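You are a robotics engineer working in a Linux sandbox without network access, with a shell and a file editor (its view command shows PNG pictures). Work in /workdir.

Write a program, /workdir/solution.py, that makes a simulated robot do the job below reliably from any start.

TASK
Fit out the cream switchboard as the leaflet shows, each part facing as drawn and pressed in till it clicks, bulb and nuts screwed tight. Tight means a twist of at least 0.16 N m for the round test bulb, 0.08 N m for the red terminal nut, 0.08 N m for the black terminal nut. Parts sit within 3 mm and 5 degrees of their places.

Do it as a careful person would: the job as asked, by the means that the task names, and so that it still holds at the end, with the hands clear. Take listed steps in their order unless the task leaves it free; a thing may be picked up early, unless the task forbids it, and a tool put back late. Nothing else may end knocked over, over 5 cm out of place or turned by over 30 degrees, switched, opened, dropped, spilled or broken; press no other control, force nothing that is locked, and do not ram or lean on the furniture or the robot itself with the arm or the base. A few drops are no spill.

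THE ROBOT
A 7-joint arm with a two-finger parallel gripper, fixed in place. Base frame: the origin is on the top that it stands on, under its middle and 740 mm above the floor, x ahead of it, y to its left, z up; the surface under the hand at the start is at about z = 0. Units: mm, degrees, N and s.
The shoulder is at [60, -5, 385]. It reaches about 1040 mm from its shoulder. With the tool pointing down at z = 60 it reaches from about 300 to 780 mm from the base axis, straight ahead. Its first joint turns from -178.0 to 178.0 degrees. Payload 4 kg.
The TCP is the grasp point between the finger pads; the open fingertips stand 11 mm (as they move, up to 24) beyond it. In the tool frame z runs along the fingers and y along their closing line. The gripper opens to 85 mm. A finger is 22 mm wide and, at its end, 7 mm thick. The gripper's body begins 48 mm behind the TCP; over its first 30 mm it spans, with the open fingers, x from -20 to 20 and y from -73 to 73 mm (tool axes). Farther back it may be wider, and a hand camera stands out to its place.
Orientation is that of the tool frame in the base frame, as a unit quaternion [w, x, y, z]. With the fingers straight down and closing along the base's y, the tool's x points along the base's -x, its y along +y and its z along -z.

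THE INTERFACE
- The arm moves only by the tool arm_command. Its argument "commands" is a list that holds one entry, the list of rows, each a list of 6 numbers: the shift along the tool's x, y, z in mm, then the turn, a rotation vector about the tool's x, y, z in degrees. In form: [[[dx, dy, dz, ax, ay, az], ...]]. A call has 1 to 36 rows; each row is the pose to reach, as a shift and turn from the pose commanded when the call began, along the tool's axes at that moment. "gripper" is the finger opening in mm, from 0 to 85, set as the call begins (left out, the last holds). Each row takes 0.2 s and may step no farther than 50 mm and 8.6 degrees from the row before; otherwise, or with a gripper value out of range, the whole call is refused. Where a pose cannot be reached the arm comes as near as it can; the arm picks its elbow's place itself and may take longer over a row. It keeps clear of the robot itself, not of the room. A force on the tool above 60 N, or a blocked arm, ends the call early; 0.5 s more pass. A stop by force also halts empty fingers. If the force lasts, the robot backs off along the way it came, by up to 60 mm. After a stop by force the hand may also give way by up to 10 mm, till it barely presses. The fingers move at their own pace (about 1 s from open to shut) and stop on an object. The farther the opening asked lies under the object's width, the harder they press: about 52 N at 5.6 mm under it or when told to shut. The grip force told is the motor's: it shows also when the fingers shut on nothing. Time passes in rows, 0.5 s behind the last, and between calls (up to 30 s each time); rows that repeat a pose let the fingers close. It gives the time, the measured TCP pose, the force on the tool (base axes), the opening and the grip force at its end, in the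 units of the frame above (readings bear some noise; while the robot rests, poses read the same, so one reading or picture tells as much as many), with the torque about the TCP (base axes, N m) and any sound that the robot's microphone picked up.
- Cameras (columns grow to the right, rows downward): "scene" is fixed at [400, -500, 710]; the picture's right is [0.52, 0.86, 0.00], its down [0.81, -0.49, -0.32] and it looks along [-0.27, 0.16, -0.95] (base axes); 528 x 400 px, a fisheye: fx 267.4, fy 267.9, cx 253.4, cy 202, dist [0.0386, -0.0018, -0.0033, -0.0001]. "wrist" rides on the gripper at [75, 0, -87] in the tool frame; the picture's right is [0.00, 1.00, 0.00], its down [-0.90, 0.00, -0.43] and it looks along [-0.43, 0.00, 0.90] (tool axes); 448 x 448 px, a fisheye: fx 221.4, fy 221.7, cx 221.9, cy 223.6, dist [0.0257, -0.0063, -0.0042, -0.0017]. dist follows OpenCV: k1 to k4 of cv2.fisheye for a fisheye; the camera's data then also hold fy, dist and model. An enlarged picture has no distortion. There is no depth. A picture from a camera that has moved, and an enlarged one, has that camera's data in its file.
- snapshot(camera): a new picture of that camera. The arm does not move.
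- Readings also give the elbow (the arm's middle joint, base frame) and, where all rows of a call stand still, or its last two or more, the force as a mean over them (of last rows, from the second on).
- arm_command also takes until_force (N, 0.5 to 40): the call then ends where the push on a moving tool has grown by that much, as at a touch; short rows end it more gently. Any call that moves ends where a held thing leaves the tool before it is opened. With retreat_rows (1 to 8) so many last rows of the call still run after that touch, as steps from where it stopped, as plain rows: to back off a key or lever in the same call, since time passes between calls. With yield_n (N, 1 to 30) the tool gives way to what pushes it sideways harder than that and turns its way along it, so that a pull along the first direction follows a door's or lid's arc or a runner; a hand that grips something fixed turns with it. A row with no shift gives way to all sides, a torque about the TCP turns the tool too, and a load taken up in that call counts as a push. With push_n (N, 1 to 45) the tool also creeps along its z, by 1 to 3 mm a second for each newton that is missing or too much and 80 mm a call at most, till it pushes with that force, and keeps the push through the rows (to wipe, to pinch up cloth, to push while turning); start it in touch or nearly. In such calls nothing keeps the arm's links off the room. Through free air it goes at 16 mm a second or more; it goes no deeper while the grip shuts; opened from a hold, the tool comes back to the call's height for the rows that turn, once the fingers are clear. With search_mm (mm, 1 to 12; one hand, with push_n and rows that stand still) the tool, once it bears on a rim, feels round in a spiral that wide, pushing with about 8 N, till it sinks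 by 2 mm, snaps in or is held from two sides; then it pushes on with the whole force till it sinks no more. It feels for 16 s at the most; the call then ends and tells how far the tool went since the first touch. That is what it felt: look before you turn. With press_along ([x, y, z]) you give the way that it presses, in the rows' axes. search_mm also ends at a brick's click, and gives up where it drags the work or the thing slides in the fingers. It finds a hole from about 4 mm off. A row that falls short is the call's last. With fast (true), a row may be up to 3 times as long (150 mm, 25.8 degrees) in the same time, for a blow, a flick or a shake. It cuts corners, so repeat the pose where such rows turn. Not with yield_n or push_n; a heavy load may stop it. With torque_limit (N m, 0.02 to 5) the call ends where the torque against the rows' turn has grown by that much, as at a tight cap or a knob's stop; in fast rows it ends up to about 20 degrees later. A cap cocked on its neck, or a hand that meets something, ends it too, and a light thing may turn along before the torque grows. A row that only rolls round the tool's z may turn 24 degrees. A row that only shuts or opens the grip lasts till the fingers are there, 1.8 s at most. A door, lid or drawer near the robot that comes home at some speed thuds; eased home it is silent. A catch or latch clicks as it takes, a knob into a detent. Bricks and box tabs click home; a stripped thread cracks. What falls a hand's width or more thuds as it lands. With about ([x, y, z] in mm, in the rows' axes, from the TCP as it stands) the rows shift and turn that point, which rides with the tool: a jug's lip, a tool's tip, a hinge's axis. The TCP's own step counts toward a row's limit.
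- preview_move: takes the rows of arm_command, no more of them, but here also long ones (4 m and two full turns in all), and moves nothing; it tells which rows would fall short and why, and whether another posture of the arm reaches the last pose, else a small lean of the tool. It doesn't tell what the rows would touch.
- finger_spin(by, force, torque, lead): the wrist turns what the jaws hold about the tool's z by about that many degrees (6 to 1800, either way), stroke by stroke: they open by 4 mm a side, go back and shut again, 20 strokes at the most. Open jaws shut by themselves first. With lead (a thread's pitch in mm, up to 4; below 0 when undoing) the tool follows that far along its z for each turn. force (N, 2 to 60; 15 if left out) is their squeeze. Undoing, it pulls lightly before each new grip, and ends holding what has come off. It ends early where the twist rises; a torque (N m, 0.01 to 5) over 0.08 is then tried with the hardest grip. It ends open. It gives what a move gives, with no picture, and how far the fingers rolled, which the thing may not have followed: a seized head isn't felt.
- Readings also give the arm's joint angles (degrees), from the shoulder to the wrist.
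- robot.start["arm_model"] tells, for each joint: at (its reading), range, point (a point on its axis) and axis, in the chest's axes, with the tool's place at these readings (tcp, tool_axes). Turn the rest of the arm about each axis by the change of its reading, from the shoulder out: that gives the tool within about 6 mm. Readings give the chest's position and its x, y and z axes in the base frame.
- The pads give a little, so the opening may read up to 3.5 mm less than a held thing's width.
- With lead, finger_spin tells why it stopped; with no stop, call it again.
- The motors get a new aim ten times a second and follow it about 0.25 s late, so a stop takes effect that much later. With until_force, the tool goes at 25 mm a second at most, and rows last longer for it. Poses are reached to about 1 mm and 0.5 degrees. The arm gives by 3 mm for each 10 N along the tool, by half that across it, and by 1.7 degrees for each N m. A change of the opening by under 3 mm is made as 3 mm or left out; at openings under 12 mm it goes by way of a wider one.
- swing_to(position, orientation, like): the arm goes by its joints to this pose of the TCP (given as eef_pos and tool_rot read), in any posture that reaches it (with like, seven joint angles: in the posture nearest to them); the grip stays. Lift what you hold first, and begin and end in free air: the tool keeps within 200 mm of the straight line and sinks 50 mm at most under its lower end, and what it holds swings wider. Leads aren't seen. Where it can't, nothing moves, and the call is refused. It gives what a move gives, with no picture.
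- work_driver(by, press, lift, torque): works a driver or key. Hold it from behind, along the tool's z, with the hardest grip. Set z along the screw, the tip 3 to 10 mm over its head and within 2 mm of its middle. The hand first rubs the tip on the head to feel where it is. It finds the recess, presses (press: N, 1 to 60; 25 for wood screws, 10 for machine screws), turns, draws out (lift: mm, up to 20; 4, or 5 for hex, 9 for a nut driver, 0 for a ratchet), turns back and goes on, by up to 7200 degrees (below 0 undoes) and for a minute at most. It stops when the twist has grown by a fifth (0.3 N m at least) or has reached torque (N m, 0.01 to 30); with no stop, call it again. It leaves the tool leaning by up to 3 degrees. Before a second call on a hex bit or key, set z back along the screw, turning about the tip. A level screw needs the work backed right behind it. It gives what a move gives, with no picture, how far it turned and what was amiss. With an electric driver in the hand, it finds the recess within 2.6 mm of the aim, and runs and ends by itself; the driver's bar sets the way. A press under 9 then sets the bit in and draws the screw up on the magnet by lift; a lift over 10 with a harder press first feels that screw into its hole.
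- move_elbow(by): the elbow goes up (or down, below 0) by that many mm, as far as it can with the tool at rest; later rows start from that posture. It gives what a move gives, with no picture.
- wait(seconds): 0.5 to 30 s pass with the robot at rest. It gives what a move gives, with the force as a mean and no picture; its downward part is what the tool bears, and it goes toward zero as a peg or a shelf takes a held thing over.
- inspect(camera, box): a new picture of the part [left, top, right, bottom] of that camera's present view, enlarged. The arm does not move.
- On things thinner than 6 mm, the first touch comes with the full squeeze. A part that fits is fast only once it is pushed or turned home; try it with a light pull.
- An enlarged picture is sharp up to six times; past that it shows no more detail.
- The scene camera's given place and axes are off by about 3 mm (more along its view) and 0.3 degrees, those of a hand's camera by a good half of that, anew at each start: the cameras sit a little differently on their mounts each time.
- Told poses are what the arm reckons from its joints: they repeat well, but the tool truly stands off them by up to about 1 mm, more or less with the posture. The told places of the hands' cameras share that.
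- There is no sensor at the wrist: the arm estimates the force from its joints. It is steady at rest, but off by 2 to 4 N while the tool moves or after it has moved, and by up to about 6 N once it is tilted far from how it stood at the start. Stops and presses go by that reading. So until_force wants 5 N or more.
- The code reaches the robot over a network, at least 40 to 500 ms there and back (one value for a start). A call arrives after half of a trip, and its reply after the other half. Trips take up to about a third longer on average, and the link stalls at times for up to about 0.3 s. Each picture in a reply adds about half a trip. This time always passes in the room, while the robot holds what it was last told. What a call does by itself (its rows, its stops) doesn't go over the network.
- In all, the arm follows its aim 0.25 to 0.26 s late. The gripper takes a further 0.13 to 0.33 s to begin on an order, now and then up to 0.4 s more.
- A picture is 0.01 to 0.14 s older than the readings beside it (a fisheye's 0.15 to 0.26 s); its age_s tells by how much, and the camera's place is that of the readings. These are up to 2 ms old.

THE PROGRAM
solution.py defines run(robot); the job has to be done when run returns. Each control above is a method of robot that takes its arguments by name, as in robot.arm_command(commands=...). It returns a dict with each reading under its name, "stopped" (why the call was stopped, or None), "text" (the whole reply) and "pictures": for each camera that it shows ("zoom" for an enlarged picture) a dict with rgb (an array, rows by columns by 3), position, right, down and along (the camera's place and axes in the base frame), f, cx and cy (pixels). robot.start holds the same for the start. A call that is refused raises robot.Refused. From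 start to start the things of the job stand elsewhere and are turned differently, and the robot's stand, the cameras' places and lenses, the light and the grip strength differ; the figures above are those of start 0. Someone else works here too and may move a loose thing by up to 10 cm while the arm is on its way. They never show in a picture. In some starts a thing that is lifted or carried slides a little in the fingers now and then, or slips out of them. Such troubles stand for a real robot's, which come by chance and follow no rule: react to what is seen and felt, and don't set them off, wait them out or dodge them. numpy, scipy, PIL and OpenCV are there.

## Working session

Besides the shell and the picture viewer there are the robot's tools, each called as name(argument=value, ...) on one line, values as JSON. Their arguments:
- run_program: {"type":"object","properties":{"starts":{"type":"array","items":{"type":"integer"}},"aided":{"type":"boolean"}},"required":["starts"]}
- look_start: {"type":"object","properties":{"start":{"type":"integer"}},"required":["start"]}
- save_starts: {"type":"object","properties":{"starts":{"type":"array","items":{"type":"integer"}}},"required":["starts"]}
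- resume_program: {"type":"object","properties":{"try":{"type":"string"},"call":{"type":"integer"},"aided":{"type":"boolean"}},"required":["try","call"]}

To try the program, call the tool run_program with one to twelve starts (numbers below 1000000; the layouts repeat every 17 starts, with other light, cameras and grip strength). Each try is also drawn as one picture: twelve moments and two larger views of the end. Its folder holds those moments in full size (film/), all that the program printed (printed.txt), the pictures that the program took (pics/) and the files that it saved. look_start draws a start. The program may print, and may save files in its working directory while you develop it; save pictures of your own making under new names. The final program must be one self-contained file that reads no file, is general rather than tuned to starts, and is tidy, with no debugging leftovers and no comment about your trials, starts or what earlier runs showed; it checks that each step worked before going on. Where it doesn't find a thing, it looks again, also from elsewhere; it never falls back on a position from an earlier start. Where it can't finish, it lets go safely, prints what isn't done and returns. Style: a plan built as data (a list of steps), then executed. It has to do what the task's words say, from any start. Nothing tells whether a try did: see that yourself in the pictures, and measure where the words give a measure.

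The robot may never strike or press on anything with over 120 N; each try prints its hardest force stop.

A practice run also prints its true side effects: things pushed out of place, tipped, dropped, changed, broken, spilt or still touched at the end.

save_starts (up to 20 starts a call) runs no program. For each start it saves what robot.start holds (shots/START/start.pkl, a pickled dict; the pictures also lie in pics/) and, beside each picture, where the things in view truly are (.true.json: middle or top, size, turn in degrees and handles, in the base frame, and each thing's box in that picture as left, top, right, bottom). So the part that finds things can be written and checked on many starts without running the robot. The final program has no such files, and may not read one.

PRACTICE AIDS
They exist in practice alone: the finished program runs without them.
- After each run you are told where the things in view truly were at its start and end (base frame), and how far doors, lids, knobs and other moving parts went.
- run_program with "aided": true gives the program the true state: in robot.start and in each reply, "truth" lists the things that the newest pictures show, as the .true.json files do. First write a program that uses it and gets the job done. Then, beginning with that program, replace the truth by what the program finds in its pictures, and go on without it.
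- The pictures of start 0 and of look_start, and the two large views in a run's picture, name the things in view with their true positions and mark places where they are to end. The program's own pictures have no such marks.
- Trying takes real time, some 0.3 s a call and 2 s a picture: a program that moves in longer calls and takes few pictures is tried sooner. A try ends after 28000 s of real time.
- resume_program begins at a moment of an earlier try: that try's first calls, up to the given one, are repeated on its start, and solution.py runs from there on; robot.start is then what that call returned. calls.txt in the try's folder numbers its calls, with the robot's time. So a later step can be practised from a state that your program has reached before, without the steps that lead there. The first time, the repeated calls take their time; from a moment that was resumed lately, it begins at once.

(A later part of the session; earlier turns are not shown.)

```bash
# ---------------------------------------------------------------------------------------------------------------------
# The job
# ---------------------------------------------------------------------------------------------------------------------

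SQUEEZE = 8.0
MOST_MOVES = 12


def upright(part):
    return angle(part.pose[:3, 2], Z) < 20


class Fitter:
    """Carries out the steps of the plan."""

    def __init__(self, robot):
        self.arm = Arm(robot)
        self.bench = Bench(self.arm)
        self.hints = {}

    def seat(self, step):
        return self.bench.board.pose @ shift(step.x, step.y, BOARD_TOP + step.z)

    def fit(self, step):
        """Brings a part of the step's kind home, by as many moves as it takes; tells whether it is."""
        for _ in range(MOST_MOVES):
            try:
                if self.move(step):
                    return True
            except Setback as setback:
                print(f"{step.kind.name}: {setback}; trying anew")
                self.recover()
            except LookupError as lack:
                print(f"{step.kind.name}: {lack}")
                break
        return False

    def move(self, step):
        """One move: into the seat if the part can be held for that, else to where it can; tells whether it is home."""
        bench, kind, seat = self.bench, step.kind, self.seat(step)
        parts = self.find(step)
        for part in filter(upright, parts):
            carry = self.plan(part, seat @ kind.spins, seat[2, 3], bool(kind.pitch))
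            if carry:
                return self.pick(part, carry) and self.insert(step, carry)
        for part in parts:
            for goals, floor, support in self.halfway_places(part):
                carry = self.plan(part, goals, floor)
                if carry:
                    if self.pick(part, carry):
                        self.set_down(carry, support)
                    return False
        bench.survey(parts[0].middle)
        raise Setback("the hand has no room to take it")

    def plan(self, part, goals, floor, axial=False):
        return plan_carry(part.kind, part.pose, goals, (self.bench.floor_under(part), floor), self.bench.obstacles(part), axial)

    def find(self, step):
        """The loose parts of the step's kind, surest first; looks for one if none is known."""
        bench, kind = self.bench, step.kind

        def parts():
            wanted = sum(other.kind is kind for other in STEPS) - sum(thing.kind is kind for thing in bench.fitted)
            return sorted((part for part in bench.loose if part.kind is kind), key=lambda part: -part.merit)[:wanted]

        hints = self.hints.pop(kind, [])
        for spot in hints:
            bench.survey(spot, on_board=True)
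        if not parts():
            bench.survey(bench.board.middle, on_board=True)
        for offset in ((0, 0), (150, 130), (-150, -130)):
            bench.survey_all(offset, until=parts)
        if not parts():
            raise LookupError("it is nowhere to be seen")
        return parts()

    def halfway_places(self, part):
        """Where to take a part that cannot go into its seat as it lies, best first: goals, their floor, their support."""
        bench, kind = self.bench, part.kind
        if kind is BULB and not upright(part):
            yield bench.rack.pose @ BULB_POCKET @ kind.spins, RACK_TOP, bench.rack
        rests = sorted(kind.rests[2:], key=lambda rest: -rest[2, :3] @ part.pose[2, :3])
        spots = bench.free_spots(4)
        for rest in ([] if kind is BULB else kind.rests[:1]) + rests[:1] + rests[1:3]:
            goals = [shift(*spot) @ turn(Z, yaw) @ rest for spot in spots for yaw in range(0, 360, 30)]
            if goals:
                yield np.array(goals), 0.0, None

    def pick(self, part, carry):
        """Takes the part up; gives False if a close look shows that the move has to be planned anew."""
        arm, bench, hold = self.arm, self.bench, carry.hold
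        arm.grip(hold.opening)
        bench.travel(carry.pick.joints)
        arm.reach(shift(z=HOVER) @ carry.pick.tool)
        arm.rest()
        view, others = bench.sight(apply(shift(*part.middle), lattice(-np.ones(3), np.ones(3), 2)) + 0, part) if False else bench.sight(self.around(part), part)
        match = confirm(part, view, others, (4, 4, 0.3, 1, 1, 8))
        if not match.good:
            bench.loose.remove(part)
            self.hints[part.kind] = [part.middle]
            raise Setback("it is not where it was seen")
        sources = match.thing.pose @ part.kind.spins
        source = min(sources, key=lambda pose: np.linalg.norm(rotvec(inverse(pose) @ carry.pick.part)))
        change = np.linalg.norm(apply(source, part.kind.corners) - apply(carry.pick.part, part.kind.corners), axis=1).max()
        part.pose, part.doubt = match.thing.pose, 1.0
        tool = source @ hold.tool
        if change > 8 or clearance(placed_balls(tool, hand_balls(hold.opening)), bench.obstacles(part)[1:], 5) < 0:
            return False
        arm.reach(shift(z=HOVER - 10) @ tool, 1.0)
        if arm.feel(tool) > 2.5:
            bench.loose.remove(part)
            self.hints[part.kind] = [part.middle]
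            raise Setback("the hand met something on its way down")
        arm.grip(hold.width - SQUEEZE)
        bench.lift_off(part)
        bench.held = replace(part, pose=inverse(arm.pose) @ source)
        self.hints[part.kind] = [part.middle]
        self.check_grip(hold)
        arm.glide(shift(z=HOVER) @ arm.pose, 12)
        self.check_grip(hold)
        return True

    @staticmethod
    def around(part, margin=10):
        return part.middle + (part.corners - part.middle) * (1 + margin / part.kind.radius)

    def check_grip(self, hold):
        if abs(self.arm.gap - hold.width) > 3.5:
            raise Setback("it is not between the fingers as it should be")

    def bring(self, carry, support, entry):
        """Brings the held part just over its goal on the support; gives the tool pose that puts it there."""
        arm, bench = self.arm, self.bench
        bench.travel(carry.put.joints)
        goal, target = carry.put.part, carry.put.tool
        for rise in (HOVER, entry + 6):
            arm.reach(shift(z=rise) @ target, 1.0) if rise == HOVER else arm.feel(shift(z=rise) @ target)
            arm.rest()
            self.check_grip(carry.hold)
            part = bench.in_hand()
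            view, others = bench.sight(self.around(part), bench.held)
            part, support_share = measure_in_hand(part, arm.pose, view, others[-1:])
            if support_share < 0.4:
                raise Setback("it does not sit in the fingers as it should")
            bench.held = replace(part, pose=inverse(arm.pose) @ part.pose)
            if support and rise == HOVER:
                goal = self.sight_goal(goal, support)
            target = goal @ inverse(bench.held.pose)
            if part.kind.pitch and support is bench.board:
                lead = part.kind.corners[:, 2].min() * Z
                plumb = goal @ inverse(carry.put.part) @ carry.put.tool
                target = shift(*apply(goal, lead) - apply(plumb @ bench.held.pose, lead)) @ plumb
        return goal, target

    def sight_goal(self, goal, support):
        """The goal on the board or the rack, set right by a look at what is round it."""
        bench = self.bench
        near = [part for part in bench.fitted if support is bench.board and np.linalg.norm(part.middle - goal[:3, 3]) < 110]
        whole = Thing(support.solids + [solid.placed(inverse(support.pose) @ part.pose) for part in near for solid in part.solids],
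                      support.pose)
        view, others = bench.sight(square(goal, 75), support)
        others = [thing for thing in others if thing not in near]
        doubts = (1, 1, 0.4, 0.02, 0.02, 0.1) if support is bench.board else (4, 4, 0.4, 0.02, 0.02, 2)
        seen = refine(whole, [(view, others)], doubts, reaches=(2 * doubts[0], 1.5, 1, 0.7))
        return seen.pose @ inverse(support.pose) @ goal

    def set_down(self, carry, support):
        """Stands the held part on the table or in the rack."""
        goal, target = self.bring(carry, support, 15 if support else 2)
        left = self.arm.feel(shift(z=-2.5) @ target, 5)
        if left > 7:
            self.hints[self.bench.held.kind] = [goal[:3, 3]]
            raise Setback("something is in the way where it was to stand")
        self.bench.loose.append(replace(self.let_go(carry.hold.opening), pose=goal, doubt=2.0))

    def let_go(self, opening):
        """Opens the fingers and lifts the hand off; gives the part as it was left."""
        part, self.bench.held = self.bench.in_hand(), None
        self.hints.pop(part.kind, None)
        self.arm.grip(opening)
        self.arm.glide(shift(z=HOVER) @ self.arm.pose, 12)
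        return part

    def insert(self, step, carry):
        """Puts the held part into its seat and makes it fast."""
        arm, bench, kind = self.arm, self.bench, step.kind
        goal, target = self.bring(carry, bench.board, kind.entry)
        arm.sounds.clear()
        arm.feel(shift(z=-2) @ target)
        if arm.pose[2, 3] - target[2, 3] > kind.entry - 2.5:
            arm.stay(4, push_n=10, search_mm=4, press_along=self.downward())
        if arm.pose[2, 3] - target[2, 3] > kind.entry - 2.5:
            raise Setback("it does not enter its seat")
        self.check_grip(carry.hold)
        if kind.pitch:
            self.screw(kind, target)
        else:
            self.press((20, 34))
        part = replace(self.let_go(max(carry.hold.opening, arm.gap)), pose=self.seat(step) @ inverse(self.seat(step)) @ goal, doubt=0.5)
        bench.fitted.append(part)
        if not kind.pitch and not self.clicked():
            self.press_with_fingertips(part)
        return True

    def downward(self):
        return (-self.arm.pose[2, :3]).tolist()

    def clicked(self):
        return any("snap" in sound or "click" in sound for sound in self.arm.sounds)

    def press(self, forces):
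        for force in forces:
            if not self.clicked():
                self.arm.stay(12, push_n=force, press_along=self.downward())

    def press_with_fingertips(self, part):
        arm, bench, kind = self.arm, self.bench, part.kind
        top = 100 - cast(kind.solids, np.array([0, kind.press_gap / 2 + 3, 100]), -Z[None])[0][0]
        options = [Hold(shift(z=top) @ turn(Z, spin) @ turn(Y, 180 + lean) @ shift(11 * np.sign(-lean), 0, -finger_tip(kind.press_gap)),
                        kind.press_gap, 0) for spin in (0, 180) for lean in (0, -6, 6, -12, 12, -18, 18, -24, 24)]
        choices = sorted(itertools.chain(*stands(options, part.pose @ kind.spins)), key=lambda stand: stand.cost)
        stand = roomiest(choices, round(kind.press_gap), bench.obstacles(part), 14)
        if not stand:
            raise Setback("the hand has no room to press it home")
        arm.grip(kind.press_gap)
        bench.travel(stand.joints)
        arm.reach(shift(z=15) @ stand.tool, 1.0)
        arm.feel(shift(z=-2) @ stand.tool)
        self.press((30, 45))
        arm.glide(shift(z=HOVER) @ arm.pose, 12)

    def screw(self, kind, target):
        """Turns the part till the twist rises to its torque."""
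        arm = self.arm
        for _ in range(8):
            stopped = arm.note(arm.robot.finger_spin(by=1080, lead=kind.pitch, torque=kind.torque))
            if stopped:
                break

    def recover(self):
        """After a setback: lifts the hand, puts down what it still holds and lets go."""
        arm, bench = self.arm, self.bench
        if bench.held:
            self.hints.setdefault(bench.held.kind, []).append(arm.pose[:3, 3])
        bench.held = None
        arm.grip(min(arm.gap + 12, 85))
        arm.glide(shift(z=HOVER) @ arm.pose, 12)


def run(robot):
    fitter = Fitter(robot)
    undone = list(STEPS)
    try:
        fitter.bench.explore()
        for step in STEPS:
            if fitter.fit(step):
                undone.remove(step)
    except Setback as setback:
        print(f"Stopped: {setback}")
    print("Not done: " + ", ".join(step.kind.name for step in undone) if undone else "The switchboard is fitted out.")
E
python3 - <<'E'
s=open('/workdir/src/g_job.py').read()
s=s.replace("bench.sight(apply(shift(*part.middle), lattice(-np.ones(3), np.ones(3), 2)) + 0, part) if False else ","")
open('/workdir/src/g_job.py','w').write(s)
E
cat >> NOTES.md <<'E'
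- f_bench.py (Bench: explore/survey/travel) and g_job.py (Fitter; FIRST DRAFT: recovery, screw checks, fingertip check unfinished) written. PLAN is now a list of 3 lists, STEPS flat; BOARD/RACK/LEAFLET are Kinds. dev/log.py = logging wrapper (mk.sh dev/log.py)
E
cat > dev/loc.py <<'E'
from sv import *
from stats import dots
ims=[]
for s in (0,1,3,6,11,13,9,5):
    v=loadview(f'/workdir/runs/{SURV[s]}/over.pkl'); oth=[Thing(TABLE,np.eye(4)),Thing(ROBOT,np.eye(4)),Thing(finger_solids(85)+PALM,v.tool)]
    def loc(kind,spot,reach,v):
        t0=time.time(); patch=Patch(v,oth,shift(*spot),reach+1.6*kind.radius+40,6.0); th=best_match(patch,search(patch,[kind],reach,4)).thing
        m=judge(patch,refine(th,[(v,oth)],ON_TOP,reaches=(6,4,3))); print(s,kind.name,m.thing.pose[:2,3].round(),round(heading(m.thing.pose),1),'p %.2f e %.2f s %.2f'%(m.paint,m.edges,m.shown),m.good,'%.1fs'%(time.time()-t0),end=' | ')
        P=patch; d,pa=trace([m.thing],v.eye,P.rays); c=np.log(P.rgb+6)@TINTS.T; c=(c-P.table_colour(c)).reshape(-1,3)[(pa==kind.solids[0].paint)&P.open.ravel()]
        if len(c): print(np.median(c,0).round(2))
        return m.thing
    b=loc(BOARD,apply(turn(Z,10),340*X),190,v); im=dots(b,v); oth+=[b,Thing(WALLS,b.pose)]
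    v2=loadview(f'/workdir/runs/{SURV[s]}/leaf.pkl'); oth[2]=Thing(finger_solids(85)+PALM,v2.tool)
    l=loc(LEAFLET,apply(b.pose,[0,200,0]),130,v2); oth.append(Thing(LEAFLET_STAND,l.pose)); r=loc(RACK,apply(b.pose,[-330,100,0]),130,v2); ims+=[im,dots(r,v2,im=dots(l,v2))]
show(cv2.resize(grid(ims,4),None,fx=.8,fy=.8))
E
cd dev; export OMP_NUM_THREADS=1 OPENBLAS_NUM_THREADS=1; python3 loc.py
```

```text
0 switchboard [270. 151.] -90.2 p 0.79 e 0.99 s 1.00 True 0.6s | [ 0.61  0.14 -0.29]
0 leaflet [510. 189.] -86.2 p 0.79 e 0.52 s 0.84 True 0.3s | [ 0.63  0.13 -0.18]
0 rack [385. 462.] 90.6 p 0.75 e 0.85 s 1.00 True 0.1s | [ 0.28  0.32 -0.57]
1 switchboard [368. -17.] -135.0 p 0.83 e 0.98 s 1.00 True 0.6s | [ 0.58  0.15 -0.29]
1 leaflet [ 545. -173.] -135.9 p 0.76 e 0.41 s 0.87 False 0.3s | [ 0.69  0.13 -0.19]
1 rack [670. 127.] -134.8 p 0.77 e 0.83 s 1.00 True 0.1s | [ 0.27  0.32 -0.56]
3 switchboard [268. 249.] -89.9 p 0.81 e 0.93 s 1.00 True 0.6s | [ 0.56  0.15 -0.3 ]
3 leaflet [508. 282.] -90.4 p 0.74 e 0.42 s 0.84 False 0.3s | [ 0.59  0.13 -0.18]
3 rack [381. 558.] 91.2 p 0.80 e 0.86 s 0.79 True 0.1s | [ 0.22  0.32 -0.57]
6 switchboard [269. 251.] -90.1 p 0.87 e 0.94 s 0.70 True 0.6s | [ 0.42  0.17 -0.33]
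6 leaflet [517. 230.] -88.8 p 0.76 e 0.50 s 0.77 True 0.3s | [ 0.64  0.14 -0.2 ]
6 rack [385. 560.] 90.8 p 0.79 e 0.88 s 0.79 True 0.1s | [ 0.19  0.32 -0.57]
11 switchboard [ 222. -156.] -135.0 p 0.82 e 0.98 s 0.85 True 0.6s | [ 0.65  0.15 -0.29]
11 leaflet [ 329. -380.] -131.1 p 0.79 e 0.49 s 0.83 True 0.3s | [ 0.78  0.14 -0.18]
11 rack [527. -13.] -135.0 p 0.80 e 0.77 s 1.00 True 0.1s | [ 0.34  0.33 -0.59]
13 switchboard [269. 200.] -90.0 p 0.82 e 0.99 s 1.00 True 0.6s | [ 0.56  0.15 -0.3 ]
13 leaflet [505. 172.] -90.5 p 0.77 e 0.40 s 0.87 False 0.3s | [ 0.7   0.13 -0.18]
13 rack [384. 515.] -89.5 p 0.76 e 0.89 s 1.00 True 0.1s | [ 0.3   0.32 -0.56]
9 switchboard [298. -87.] -135.0 p 0.77 e 0.99 s 0.96 True 0.6s | [ 0.7   0.15 -0.28]
9 leaflet [ 470. -259.] -135.7 p 0.76 e 0.44 s 0.81 False 0.3s | [ 0.68  0.13 -0.18]
9 rack [584.  56.] -130.0 p 0.78 e 0.87 s 0.97 True 0.1s | [ 0.3   0.33 -0.58]
5 switchboard [271. 149.] -90.1 p 0.85 e 0.98 s 1.00 True 0.6s | [ 0.55  0.15 -0.3 ]
5 leaflet [507. 110.] -91.7 p 0.79 e 0.51 s 0.86 True 0.3s | [ 0.67  0.13 -0.18]
5 rack [385. 466.] -89.7 p 0.80 e 0.87 s 1.00 True 0.1s | [ 0.31  0.33 -0.57]
```

```bash
cd /workdir && ls -la . src dev && wc -l src/*.py
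```

```text
.:
total 84
drwxr-xr-x  9 agent agent  4096 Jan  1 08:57 .
drwxr-xr-x 22 root  root   4096 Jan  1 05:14 ..
drwxr-xr-x  2 agent agent  4096 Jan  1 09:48 dev
drwxr-xr-x  2 agent agent  4096 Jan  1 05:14 pics
drwxr-xr-x 33 agent agent  4096 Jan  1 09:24 runs
drwxr-xr-x 19 agent agent  4096 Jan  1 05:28 shots
-rw-r--r--  1 agent agent 42299 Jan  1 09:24 solution.py
drwxr-xr-x  2 agent agent  4096 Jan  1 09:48 src
drwxr-xr-x  3 agent agent  4096 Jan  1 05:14 start0
drwxr-xr-x  2 agent agent  4096 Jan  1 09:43 tmp

dev:
total 184
drwxr-xr-x 2 agent agent 4096 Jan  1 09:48 .
drwxr-xr-x 9 agent agent 4096 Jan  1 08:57 ..
-rw-r--r-- 1 agent agent  992 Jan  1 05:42 board0.pkl
-rw-r--r-- 1 agent agent 4176 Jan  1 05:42 bundle.py
-rw-r--r-- 1 agent agent  694 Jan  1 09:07 chk.py
-rw-r--r-- 1 agent agent 1207 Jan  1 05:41 common.py
-rw-r--r-- 1 agent agent  421 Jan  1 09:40 crop.py
-rw-r--r-- 1 agent agent  782 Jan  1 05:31 e1.py
-rw-r--r-- 1 agent agent 1194 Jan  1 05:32 e2.py
-rw-r--r-- 1 agent agent 1259 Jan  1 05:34 e3.py
-rw-r--r-- 1 agent agent  487 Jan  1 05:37 e4.py
-rw-r--r-- 1 agent agent 1778 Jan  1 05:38 e5.py
-rw-r--r-- 1 agent agent 2149 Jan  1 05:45 e6.py
-rw-r--r-- 1 agent agent 1845 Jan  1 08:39 e7.py
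-rw-r--r-- 1 agent agent 1163 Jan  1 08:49 e8.py
-rw-r--r-- 1 agent agent 1176 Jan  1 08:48 env.py
-rw-r--r-- 1 agent agent 1293 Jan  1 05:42 fitboard.py
-rw-r--r-- 1 agent agent 5399 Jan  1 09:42 fitdims.py
-rw-r--r-- 1 agent agent 6635 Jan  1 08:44 fitparts.py
-rw-r--r-- 1 agent agent  522 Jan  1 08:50 hand.py
-rw-r--r-- 1 agent agent 1356 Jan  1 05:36 k.py
-rw-r--r-- 1 agent agent 6531 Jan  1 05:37 lib0.py
-rw-r--r-- 1 agent agent 1274 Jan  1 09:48 loc.py
-rwxr-xr-x 1 agent agent  120 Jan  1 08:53 mk.sh
-rw-r--r-- 1 agent agent 1027 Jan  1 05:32 mont.py
-rw-r--r-- 1 agent agent  716 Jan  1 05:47 mosaic.py
-rw-r--r-- 1 agent agent  876 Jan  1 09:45 odd.py
-rw-r--r-- 1 agent agent 1138 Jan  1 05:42 orth.py
-rw-r--r-- 1 agent agent 1147 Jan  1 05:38 ov.py
-rw-r--r-- 1 agent agent 1718 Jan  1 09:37 rec.py
-rw-r--r-- 1 agent agent 1125 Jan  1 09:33 stats.py
-rw-r--r-- 1 agent agent 1502 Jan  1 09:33 stats2.py
-rw-r--r-- 1 agent agent 1007 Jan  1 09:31 sv.py
-rw-r--r-- 1 agent agent  530 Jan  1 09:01 t1.py
-rw-r--r-- 1 agent agent  957 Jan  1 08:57 t2.py
-rw-r--r-- 1 agent agent 2248 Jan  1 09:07 t3.py
-rw-r--r-- 1 agent agent 1186 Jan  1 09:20 t4.py
-rw-r--r-- 1 agent agent 2213 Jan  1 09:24 t5.py
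-rw-r--r-- 1 agent agent 5158 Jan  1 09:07 t_common.py
-rw-r--r-- 1 agent agent 2168 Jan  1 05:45 tri.py
-rw-r--r-- 1 agent agent  911 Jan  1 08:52 truthworld.py

src:
total 96
drwxr-xr-x 2 agent agent  4096 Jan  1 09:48 .
drwxr-xr-x 9 agent agent  4096 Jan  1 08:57 ..
-rw-r--r-- 1 agent agent  6224 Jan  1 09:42 a_geom.py
-rw-r--r-- 1 agent agent 11971 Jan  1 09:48 b_models.py
-rw-r--r-- 1 agent agent 18326 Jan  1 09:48 c_vision.py
-rw-r--r-- 1 agent agent 13313 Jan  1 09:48 d_plan.py
-rw-r--r-- 1 agent agent  5266 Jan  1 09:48 e_arm.py
-rw-r--r-- 1 agent agent 11884 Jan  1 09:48 f_bench.py
-rw-r--r-- 1 agent agent 12133 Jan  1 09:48 g_job.py
  161 src/a_geom.py
  243 src/b_models.py
  314 src/c_vision.py
  287 src/d_plan.py
  112 src/e_arm.py
  224 src/f_bench.py
  263 src/g_job.py
 1604 total
```

```bash
cd /workdir && cat src/a_geom.py src/b_models.py
```

```text
"""Fit out the cream switchboard as its leaflet shows.

The parts are known as sets of convex solids.  They are found and measured by fitting these models to enlarged
pictures of the hand camera; grasps and arm paths are planned against what was seen.  Units: mm, degrees, N, s.
Board frame and part frames: x to the right and y to the far side as on the leaflet, z up, origin in the seating face.
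"""
import functools
import itertools
from dataclasses import dataclass, replace

import cv2
import numpy as np
from scipy.spatial import ConvexHull
from scipy.spatial.transform import Rotation

# ---------------------------------------------------------------------------------------------------------------------
# Poses, solids and cameras
# ---------------------------------------------------------------------------------------------------------------------

X, Y, Z = np.eye(3)


def unit(v):
    return v / np.maximum(np.linalg.norm(v, axis=-1, keepdims=True), 1e-12)


def shift(x=0.0, y=0.0, z=0.0):
    pose = np.eye(4)
    pose[:3, 3] = x, y, z
    return pose


def turn(axis, degrees=1.0):
    pose = np.eye(4)
    pose[:3, :3] = Rotation.from_rotvec(np.asarray(axis, float) * degrees, degrees=True).as_matrix()
    return pose


def frame(x, y, z, origin):
    pose = np.eye(4)
    pose[:3] = np.column_stack([x, y, z, origin])
    return pose


def inverse(pose):
    back = np.swapaxes(pose, -1, -2).copy()
    back[..., 3, :3] = 0
    back[..., :3, 3] = -np.einsum("...ji,...j->...i", pose[..., :3, :3], pose[..., :3, 3])
    return back


def apply(pose, points):
    """The points under one pose or under a stack of poses."""
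    points = np.asarray(points, float)
    origin = pose[..., :3, 3]
    return points @ np.swapaxes(pose[..., :3, :3], -1, -2) + (origin[..., None, :] if points.ndim > 1 else origin)


def rotvec(pose):
    return Rotation.from_matrix(pose[:3, :3]).as_rotvec(degrees=True)


def heading(pose):
    return np.degrees(np.arctan2(pose[1, 0], pose[0, 0]))


def angle(a, b):
    return np.degrees(np.arccos(np.clip(unit(a) @ unit(b), -1, 1)))


def moved(pose, twist, pivot):
    """The pose shifted by twist[:3] and turned by twist[3:] about the pivot."""
    return shift(*(pivot + twist[:3])) @ turn(twist[3:]) @ shift(*-pivot) @ pose


class Solid:
    """The convex hull of some points, grown by a bevel radius."""

    def __init__(self, paint, points, bevel=0.0):
        self.paint, self.points, self.bevel = paint, np.asarray(points, float), bevel
        planes = ConvexHull(self.points).equations
        self.planes = planes[np.unique(planes.round(4), axis=0, return_index=True)[1]] - [0, 0, 0, bevel]
        self.low, self.high = self.points.min(0) - bevel, self.points.max(0) + bevel

    def placed(self, pose):
        return Solid(self.paint, apply(pose, self.points), self.bevel)

    def entry(self, eye, rays):
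        """For each ray from the eye: the multiple of it at which it enters (inf if never)."""
        entry = np.full(len(rays), np.inf)
        middle = (self.low + self.high) / 2 - eye
        near = middle @ middle - (unit(rays) @ middle) ** 2 < np.sum((self.high - self.low) ** 2) / 4
        slope = rays[near] @ self.planes[:, :3].T
        reach = -(self.planes[:, :3] @ eye + self.planes[:, 3]) / np.where(np.abs(slope) < 1e-12, 1e-12, slope)
        enter = np.where(slope < 0, reach, 0).max(1)
        leave = np.where(slope >= 0, reach, np.inf).min(1)
        entry[near] = np.where(enter < leave, enter, np.inf)
        return entry


def block(paint, width, length, z0, z1, bevel=0.0, at=(0, 0)):
    half = np.array([width, length, z1 - z0]) / 2 - bevel
    corners = np.array(list(itertools.product((-1, 1), repeat=3))) * half
    return Solid(paint, corners + [*at, (z0 + z1) / 2], bevel)


def lathe(paint, profile, at=(0, 0), sides=24):
    """A round solid from (diameter, height) pairs."""
    around = np.linspace(0, 2 * np.pi, sides, endpoint=False)
    grow = 1 / (1 + np.cos(np.pi / sides))
    return Solid(paint, [[at[0] + grow * d * np.cos(a), at[1] + grow * d * np.sin(a), z] for d, z in profile for a in around])


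def rod(paint, diameter, z0, z1, at=(0, 0)):
    return lathe(paint, [(diameter, z0), (diameter, z1)], at)


def cast(solids, eye, rays, skipped=-1):
    """For each ray: where it first meets a solid but its skipped one (as a multiple of it), and which (-1 for none)."""
    entries = np.array([solid.entry(eye, rays) for solid in solids] + [np.full(len(rays), np.inf)])
    entries[skipped, np.arange(len(rays))] = np.inf
    first = entries.min(0)
    return first, np.where(np.isfinite(first), entries.argmin(0), -1)


class View:
    """An enlarged picture: a pinhole camera whose pose has the axes right, down and along."""

    def __init__(self, picture, pose):
        self.pose, self.f, self.centre = pose, picture["f"], np.array([picture["cx"], picture["cy"]])
        self.rgb = np.asarray(picture["rgb"], np.float32)
        self.smooth = cv2.GaussianBlur(self.rgb, (0, 0), 0.8)
        self.size = np.array(self.rgb.shape[1::-1])

    @property
    def eye(self):
        return self.pose[:3, 3]

    def project(self, points):
        local = (points - self.eye) @ self.pose[:3, :3]
        return self.centre + self.f * local[..., :2] / np.maximum(local[..., 2:], 1e-3)

    def rays(self, pixels):
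        flat = (pixels - self.centre) / self.f
        return np.concatenate([flat, np.ones_like(flat[..., :1])], -1) @ self.pose[:3, :3].T

    def shows(self, pixels, margin=2):
        return np.all((pixels >= margin) & (pixels <= self.size - 1 - margin), -1)

    def scale(self, point):
        """Pixels per mm at the point."""
        return self.f / max((point - self.eye) @ self.pose[:3, 2], 1.0)


def sample(image, pixels):
    """Bilinear values of the image at an array of (column, row) pairs."""
    flat = pixels.reshape(-1, 2).astype(np.float32)
    padded = np.zeros((-(-max(len(flat), 1) // 1024) * 1024, 2), np.float32)
    padded[:len(flat)] = flat
    values = cv2.remap(image, padded.reshape(-1, 1024, 2), None, cv2.INTER_LINEAR, borderMode=cv2.BORDER_REPLICATE)
    return values.reshape((-1,) + image.shape[2:])[:len(flat)].reshape(pixels.shape[:-1] + image.shape[2:])


# ---------------------------------------------------------------------------------------------------------------------
# The things of the job
# ---------------------------------------------------------------------------------------------------------------------

def peg(paint, width, length, depth=14.0):
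    """The chamfered body under a part's plate."""
    levels = ((0, 0), (0, 2 - depth), (1.3, -depth))
    return Solid(paint, [[sx * (width / 2 - inset), sy * (length / 2 - inset), z]
                         for inset, z in levels for sx in (-1, 1) for sy in (-1, 1)])


def screws(z, places):
    return [lathe("steel", [(4.4, z), (2.5, z + 0.6)], at, 12) for at in places]


def cap(diameter, middle, top, lowest=0.0):
    """The profile of an ellipsoid from the latitude `lowest` up."""
    latitudes = np.radians(np.linspace(lowest, 84, 8))
    return list(zip(diameter * np.cos(latitudes), middle + (top - middle) * np.sin(latitudes)))


def rocker(paint, width, length, mark, mark_width):
    tilted = shift(z=15.6) @ turn(X, 7)
    return [block(paint, width, length, -7, 0, 1.2).placed(tilted),
            block(mark, mark_width, 6, 0, 0.1, at=(0, 8.4)).placed(tilted)]


def module(paint, width):
    """Plate, body and screws of a part of the front row."""
    return [block(paint, width, 54, 0, 11, 2), peg("grey", width - 6, 44), *screws(11, [(0, -21.8), (0, 21.8)])]


def socket(paint):
    holes = [rod("hole", d, 16, 16.05, at) for d, at in zip((7.8, 5.8, 5.8), PINS)]
    return [block(paint, 50, 50, 0, 16), peg("grey", 42, 42), *holes, *screws(16, [(-19, 12), (19, 12)])]


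def terminal(paint):
    return [block(paint, 20, 20, 0, 10, 2), peg("grey", 14, 14), rod("brass", 5.4, 10, 22)]


def nut(paint):
    return [lathe(paint, [(17.8, 3.8), (18.4, 5.4), (18.4, 17.4), (16.2, 19.7)]), rod("brass", 15.2, 0, 3.8), rod("hole", 5, -0.05, 0)]


@dataclass
class Grip:
    """Two opposite faces for the pads: `axes` has the closing line as y; `patch` samples the faces, as (x, z)."""
    axes: np.ndarray
    width: float
    patch: np.ndarray


def lattice(low, high, pitch):
    lines = [np.linspace(a, b, int(np.ceil((b - a) / pitch)) + 1) for a, b in zip(low, high)]
    return np.stack(np.meshgrid(*lines, indexing="ij"), -1).reshape(-1, len(lines))


def flat_grips(plate):
    width, length, height = plate.high - plate.low
    inset = plate.bevel
    return [Grip(turn(Z, spin), across, lattice((inset - along / 2, inset), (along / 2 - inset, height - inset), 1.0))
            for spin, across, along in ((0, length, width), (90, width, length))]


def round_grips(diameter, z0, z1, spins=(0,)):
    return [Grip(turn(Z, spin), diameter, lattice((-1, z0), (1, z1), 1.0)) for spin in spins]


@dataclass(eq=False)
class Kind:
    """A sort of thing.

    It looks the same after a turn by 360 / `folds` degrees and meets the mouth of its seat `entry` mm above home.
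    Fingertips `press_gap` apart bear on firm places of its top.  One with a `pitch` screws on, up to `torque`.
    """
    name: str
    solids: list
    folds: int = 1
    grips: list = None
    entry: float = 14.0
    press_gap: float = 0.0
    pitch: float = 0.0
    torque: float = 0.0
    lean: float = 0.0
    rests: list = None

    def __post_init__(self):
        self.grips = self.grips or flat_grips(self.solids[0])
        self.spins = np.array([turn(Z, 360 * k / self.folds) for k in range(self.folds)])
        self.corners = np.concatenate([(solid.points + solid.bevel * way) for solid in self.solids
                                       for way in (np.vstack([np.eye(3), -np.eye(3)]) if solid.bevel else [0])])
        self.middle = (self.corners.min(0) + self.corners.max(0)) / 2
        self.radius = np.linalg.norm(self.corners - self.middle, axis=1).max()
        ups = []
        for way in [Z, -Z] + [apply(turn(np.cross(side, Z), self.lean), side) for side in (X, -X, Y, -Y)]:
            if all(np.abs(apply(self.spins, way) - up).max(1).min() > 0.01 for up in ups):
                ups.append(way)
        self.rests = self.rests or [self.resting(up) for up in ups]

    def resting(self, up):
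        """Its pose on a level top, with the direction `up` upward and its middle over the origin."""
        side = unit(np.cross(up, Z)) if abs(up[2]) < 0.999 else X
        rest = inverse(frame(side, np.cross(up, side), up, self.middle))
        return shift(z=-apply(rest, self.corners)[:, 2].min()) @ rest


PINS = ((0, 12.5), (-9.5, -9.5), (9.5, -9.5))
ROUND = 12

REGULATOR = Kind("fan regulator", [block("silver", 50, 50, 0, 12, 2), peg("grey", 42, 42), rod("steel", 6, 12, 23),
                                   block("blue", 26, 5, 12, 12.1, at=(0, -20))], press_gap=24)
BLACK_SOCKET = Kind("black socket", socket("black"), press_gap=30)
WHITE_SOCKET = Kind("white socket", socket("white"), press_gap=30)
HOLDER = Kind("bulb holder", [block("brown", 50, 50, 0, 9, 2), peg("grey", 42, 42), rod("hole", 29, 29.5, 29.55),
                              lathe("brown", [(38, 9), (38, 28.5), (36, 29.5)]),
                              *screws(9, itertools.product((-19, 19), repeat=2))], 4, press_gap=25)
BLACK_TERMINAL = Kind("black terminal", terminal("black"), 4, press_gap=9)
RED_TERMINAL = Kind("red terminal", terminal("red"), 4, press_gap=9)
PIANO = Kind("piano switch", module("white", 23) + rocker("white", 14.6, 28.3, "red", 11), press_gap=35)
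PILOT = Kind("pilot lamp", module("black", 23) + [lathe("orange", [(14, 11)] + cap(14, 12.5, 19))], 2, press_gap=24)
FUSE_BASE = Kind("fuse base", [block("white", 30, 58, 0, 14), peg("white", 24, 44), block("shade", 15.2, 37.2, 14, 14.05),
                               *screws(14, [(0, -24.4), (0, 24.4)])], 2, press_gap=38)
MAIN = Kind("main switch", module("black", 36) + rocker("red", 28, 30.5, "white", 24), press_gap=37)
NIGHT_LAMP = Kind("night lamp", [block("white", 40, 44, 0, 18, 4), lathe("green", [(31.5, 18)] + cap(32.3, 22.8, 36)),
                                 *[lathe("brass", [(d, 0), (d, -13), (d - 2, -14)], at, 12) for d, at in zip((7, 4.6, 4.6), PINS)]])
BULB = Kind("test bulb", [lathe("white", [(26.2, 3.6)] + cap(45.2, 30.5, 53.2, -24)), rod("white", 26.2, 0, 3.6),
                          lathe("steel", [(26, 0), (26, -15.4), (17.2, -18.8)])],
            ROUND, round_grips(45, 28.5, 32.5), entry=14.3, pitch=3.6, torque=0.35, lean=12)
BLACK_NUT = Kind("black nut", nut("black"), ROUND, round_grips(18.4, 5, 17.5), entry=12, pitch=1.0, torque=0.2)
RED_NUT = Kind("red nut", nut("red"), ROUND, round_grips(18.4, 5, 17.5), entry=12, pitch=1.0, torque=0.2)
KNOB = Kind("regulator knob", [lathe("blue", [(23.6, 0), (24.8, 15.3), (21.7, 17.7)]), rod("hole", 6.5, -0.05, 0),
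                               block("white", 1.8, 9, 17.7, 17.8, at=(0, 6))],
            grips=round_grips(24.5, 1, 15.5, range(0, 180, 30)), entry=11)
CARRIER = Kind("fuse carrier", [block("white", 20, 46, 0, 17, 3), peg("brass", 14, 36, 10), block("blue", 10, 22, 17, 17.1)],
               2, entry=10, press_gap=16)


@dataclass
class Step:
    """One part of the leaflet: where its seat is on the board, and the size of its cut-out if it goes into one."""
    kind: Kind
    x: float
    y: float
    z: float = 0.0
    cutout: tuple = None


# The leaflet's pictures 2, 3 and 4 in turn.  Within a picture the tall bulb comes last, so that the hand can turn the nuts.
PLAN = [
    [Step(REGULATOR, 122, 40, cutout=(43.2, 43.2)),
     Step(BLACK_SOCKET, 58, 40, cutout=(43.2, 43.2)),
     Step(WHITE_SOCKET, -6, 40, cutout=(43.2, 43.2)),
     Step(HOLDER, -72, 40, cutout=(43.2, 43.2)),
     Step(BLACK_TERMINAL, -135, 16, cutout=(15.2, 15.2)),
     Step(RED_TERMINAL, -135, 66, cutout=(15.2, 15.2))],
    [Step(PIANO, 127, -54, cutout=(18.2, 45.2)),
     Step(PIANO, 89, -54, cutout=(18.2, 45.2)),
     Step(PIANO, 51, -54, cutout=(18.2, 45.2)),
     Step(PIANO, 13, -54, cutout=(18.2, 45.2)),
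     Step(PILOT, -27, -54, cutout=(18.2, 45.2)),
     Step(FUSE_BASE, -71, -54, cutout=(25.2, 45.2)),
     Step(MAIN, -122, -54, cutout=(31.2, 45.2))],
    [Step(KNOB, 122, 40, 12),
     Step(CARRIER, -71, -54, 14),
     Step(NIGHT_LAMP, -6, 40, 16),
     Step(BLACK_NUT, -135, 16, 10),
     Step(RED_NUT, -135, 66, 10),
     Step(BULB, -72, 40, 34.3)],
]
STEPS = [step for picture in PLAN for step in picture]
KINDS = list(dict.fromkeys(step.kind for step in STEPS))

BOARD_TOP = 45.0
RACK_TOP = 22.5
BULB_POCKET = shift(-75, 0, RACK_TOP + 4.7)
BOARD = Kind("switchboard", [block("cream", 320, 190, 0, BOARD_TOP), block("steel", 366, 22, 0, 5),
                             *[block("hole", *step.cutout, BOARD_TOP, BOARD_TOP + 0.05, at=(step.x, step.y))
                               for step in STEPS if step.cutout]], rests=[np.eye(4)])
RACK = Kind("rack", [block("wood", 220, 55, 0, RACK_TOP), rod("hole", 27.5, RACK_TOP, RACK_TOP + 0.05, (-75, 0)),
                     *[block("hole", width, length, RACK_TOP, RACK_TOP + 0.05, at=(x, 0))
                       for x, width, length in ((-20, 15.2, 15.2), (25, 15.2, 15.2), (80, 27.2, 28))]], rests=[np.eye(4)])
LEAFLET = Kind("leaflet", [block("white", 420, 297, -2, 0, at=(0, 148.5)).placed(shift(z=8) @ turn(X, 63))], rests=[np.eye(4)])
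LEAFLET_STAND = [Solid("stand", [[x, y, z] for x in (-212, 212) for y, z in ((-4, 0), (-4, 12), (133, 278), (145, 278), (200, 0))])]
ROBOT = [block("robot", 206, 350, 0, 101, at=(18, 45)), rod("robot", 218, 0, 73), rod("robot", 104, 0, 430, (60, 0)),
         rod("robot", 90, 0, 125, (-52, 170)), rod("robot", 46, 0, 900, (-52, 170))]
TABLE = [block("table", 4000, 4000, -100, 0)]
WALLS = [block("wall", 4000, 400, -100, 2000, at=(0, 690)), block("wall", 400, 4000, -100, 2000, at=(-950, 0))]


@dataclass(eq=False)
class Thing:
    """Solids at a pose; `doubt` is by how much it may stand out beyond them, `merit` how surely it was recognised."""
    solids: list
    pose: np.ndarray
    doubt: float = 0.0
    kind: Kind = None
    merit: float = 0.0

    @property
    def middle(self):
        return np.mean(self.bounds(), 0)

    @property
    def corners(self):
        return apply(self.pose, self.kind.corners)

    def bulk(self):
        return [solid for solid in self.solids if (solid.high - solid.low).min() > 1]

    def bounds(self):
        low, high = np.min([s.low for s in self.solids], 0), np.max([s.high for s in self.solids], 0)
        middle, half = apply(self.pose, (low + high) / 2), np.abs(self.pose[:3, :3]) @ (high - low) / 2 + self.doubt
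        return middle - half, middle + half


def finger_tip(gap):
    """How far the fingertips stand beyond the TCP."""
    return np.sqrt(57.5 ** 2 - (gap / 2 - 5.7) ** 2) - 33


def prism(half_width, outline):
    return Solid("hand", [[x, y, z] for x in (-half_width, half_width) for y, z in outline])


def finger_solids(gap):
    """Pad, claw, inner link and outer links of both fingers, in the tool frame."""
    y, z = gap / 2, finger_tip(gap)
    knee = apply(turn(Z, 0.54 * (85 - gap) - 6.8), 31.7 * X)[:2] + (30.6, -83.5)
    finger = [prism(11, [(y, z), (y + 7, z), (y + 7, z - 38), (y, z - 38)]),
              prism(7.5, [(y + 7, z - 6), (y + 11.5, z - 6), (y + 13.8, z - 12), (y + 14.5, z - 42), (y + 7, z - 42)]),
              prism(14.5, [(y + 1, z - 38), (y + 13, z - 38), (y + 30, z - 45), (y + 31, z - 55), (y + 1, z - 50)]),
              prism(19, [(y + 1, z - 59), (y + 13, z - 55), (20, -82), (7, -80)]),
              prism(14.5, [(y + 20, z - 50), (y + 31, z - 48), knee + (7, 1), knee + (2, -7), (30, -90)])]
    return finger + [solid.placed(turn(Z, 180)) for solid in finger]


PALM = [prism(12, [(-21, -47), (21, -47), (-42, -82), (42, -82), (-42, -101), (42, -101)]),
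        rod("hand", 78, -215, -100), rod("hand", 100, -355, -215), block("hand", 28, 40, -121, -83, at=(-44, 0))]
CAMERA_MOUNT = [block("hand", 27, 27, -26, 1).placed(shift(75, 0, -87) @ turn(Y, -25.5)),
                block("hand", 40, 12, -127, -103, at=(55, 0)), block("hand", 55, 92, -174, -134, at=(62, 0))]
```

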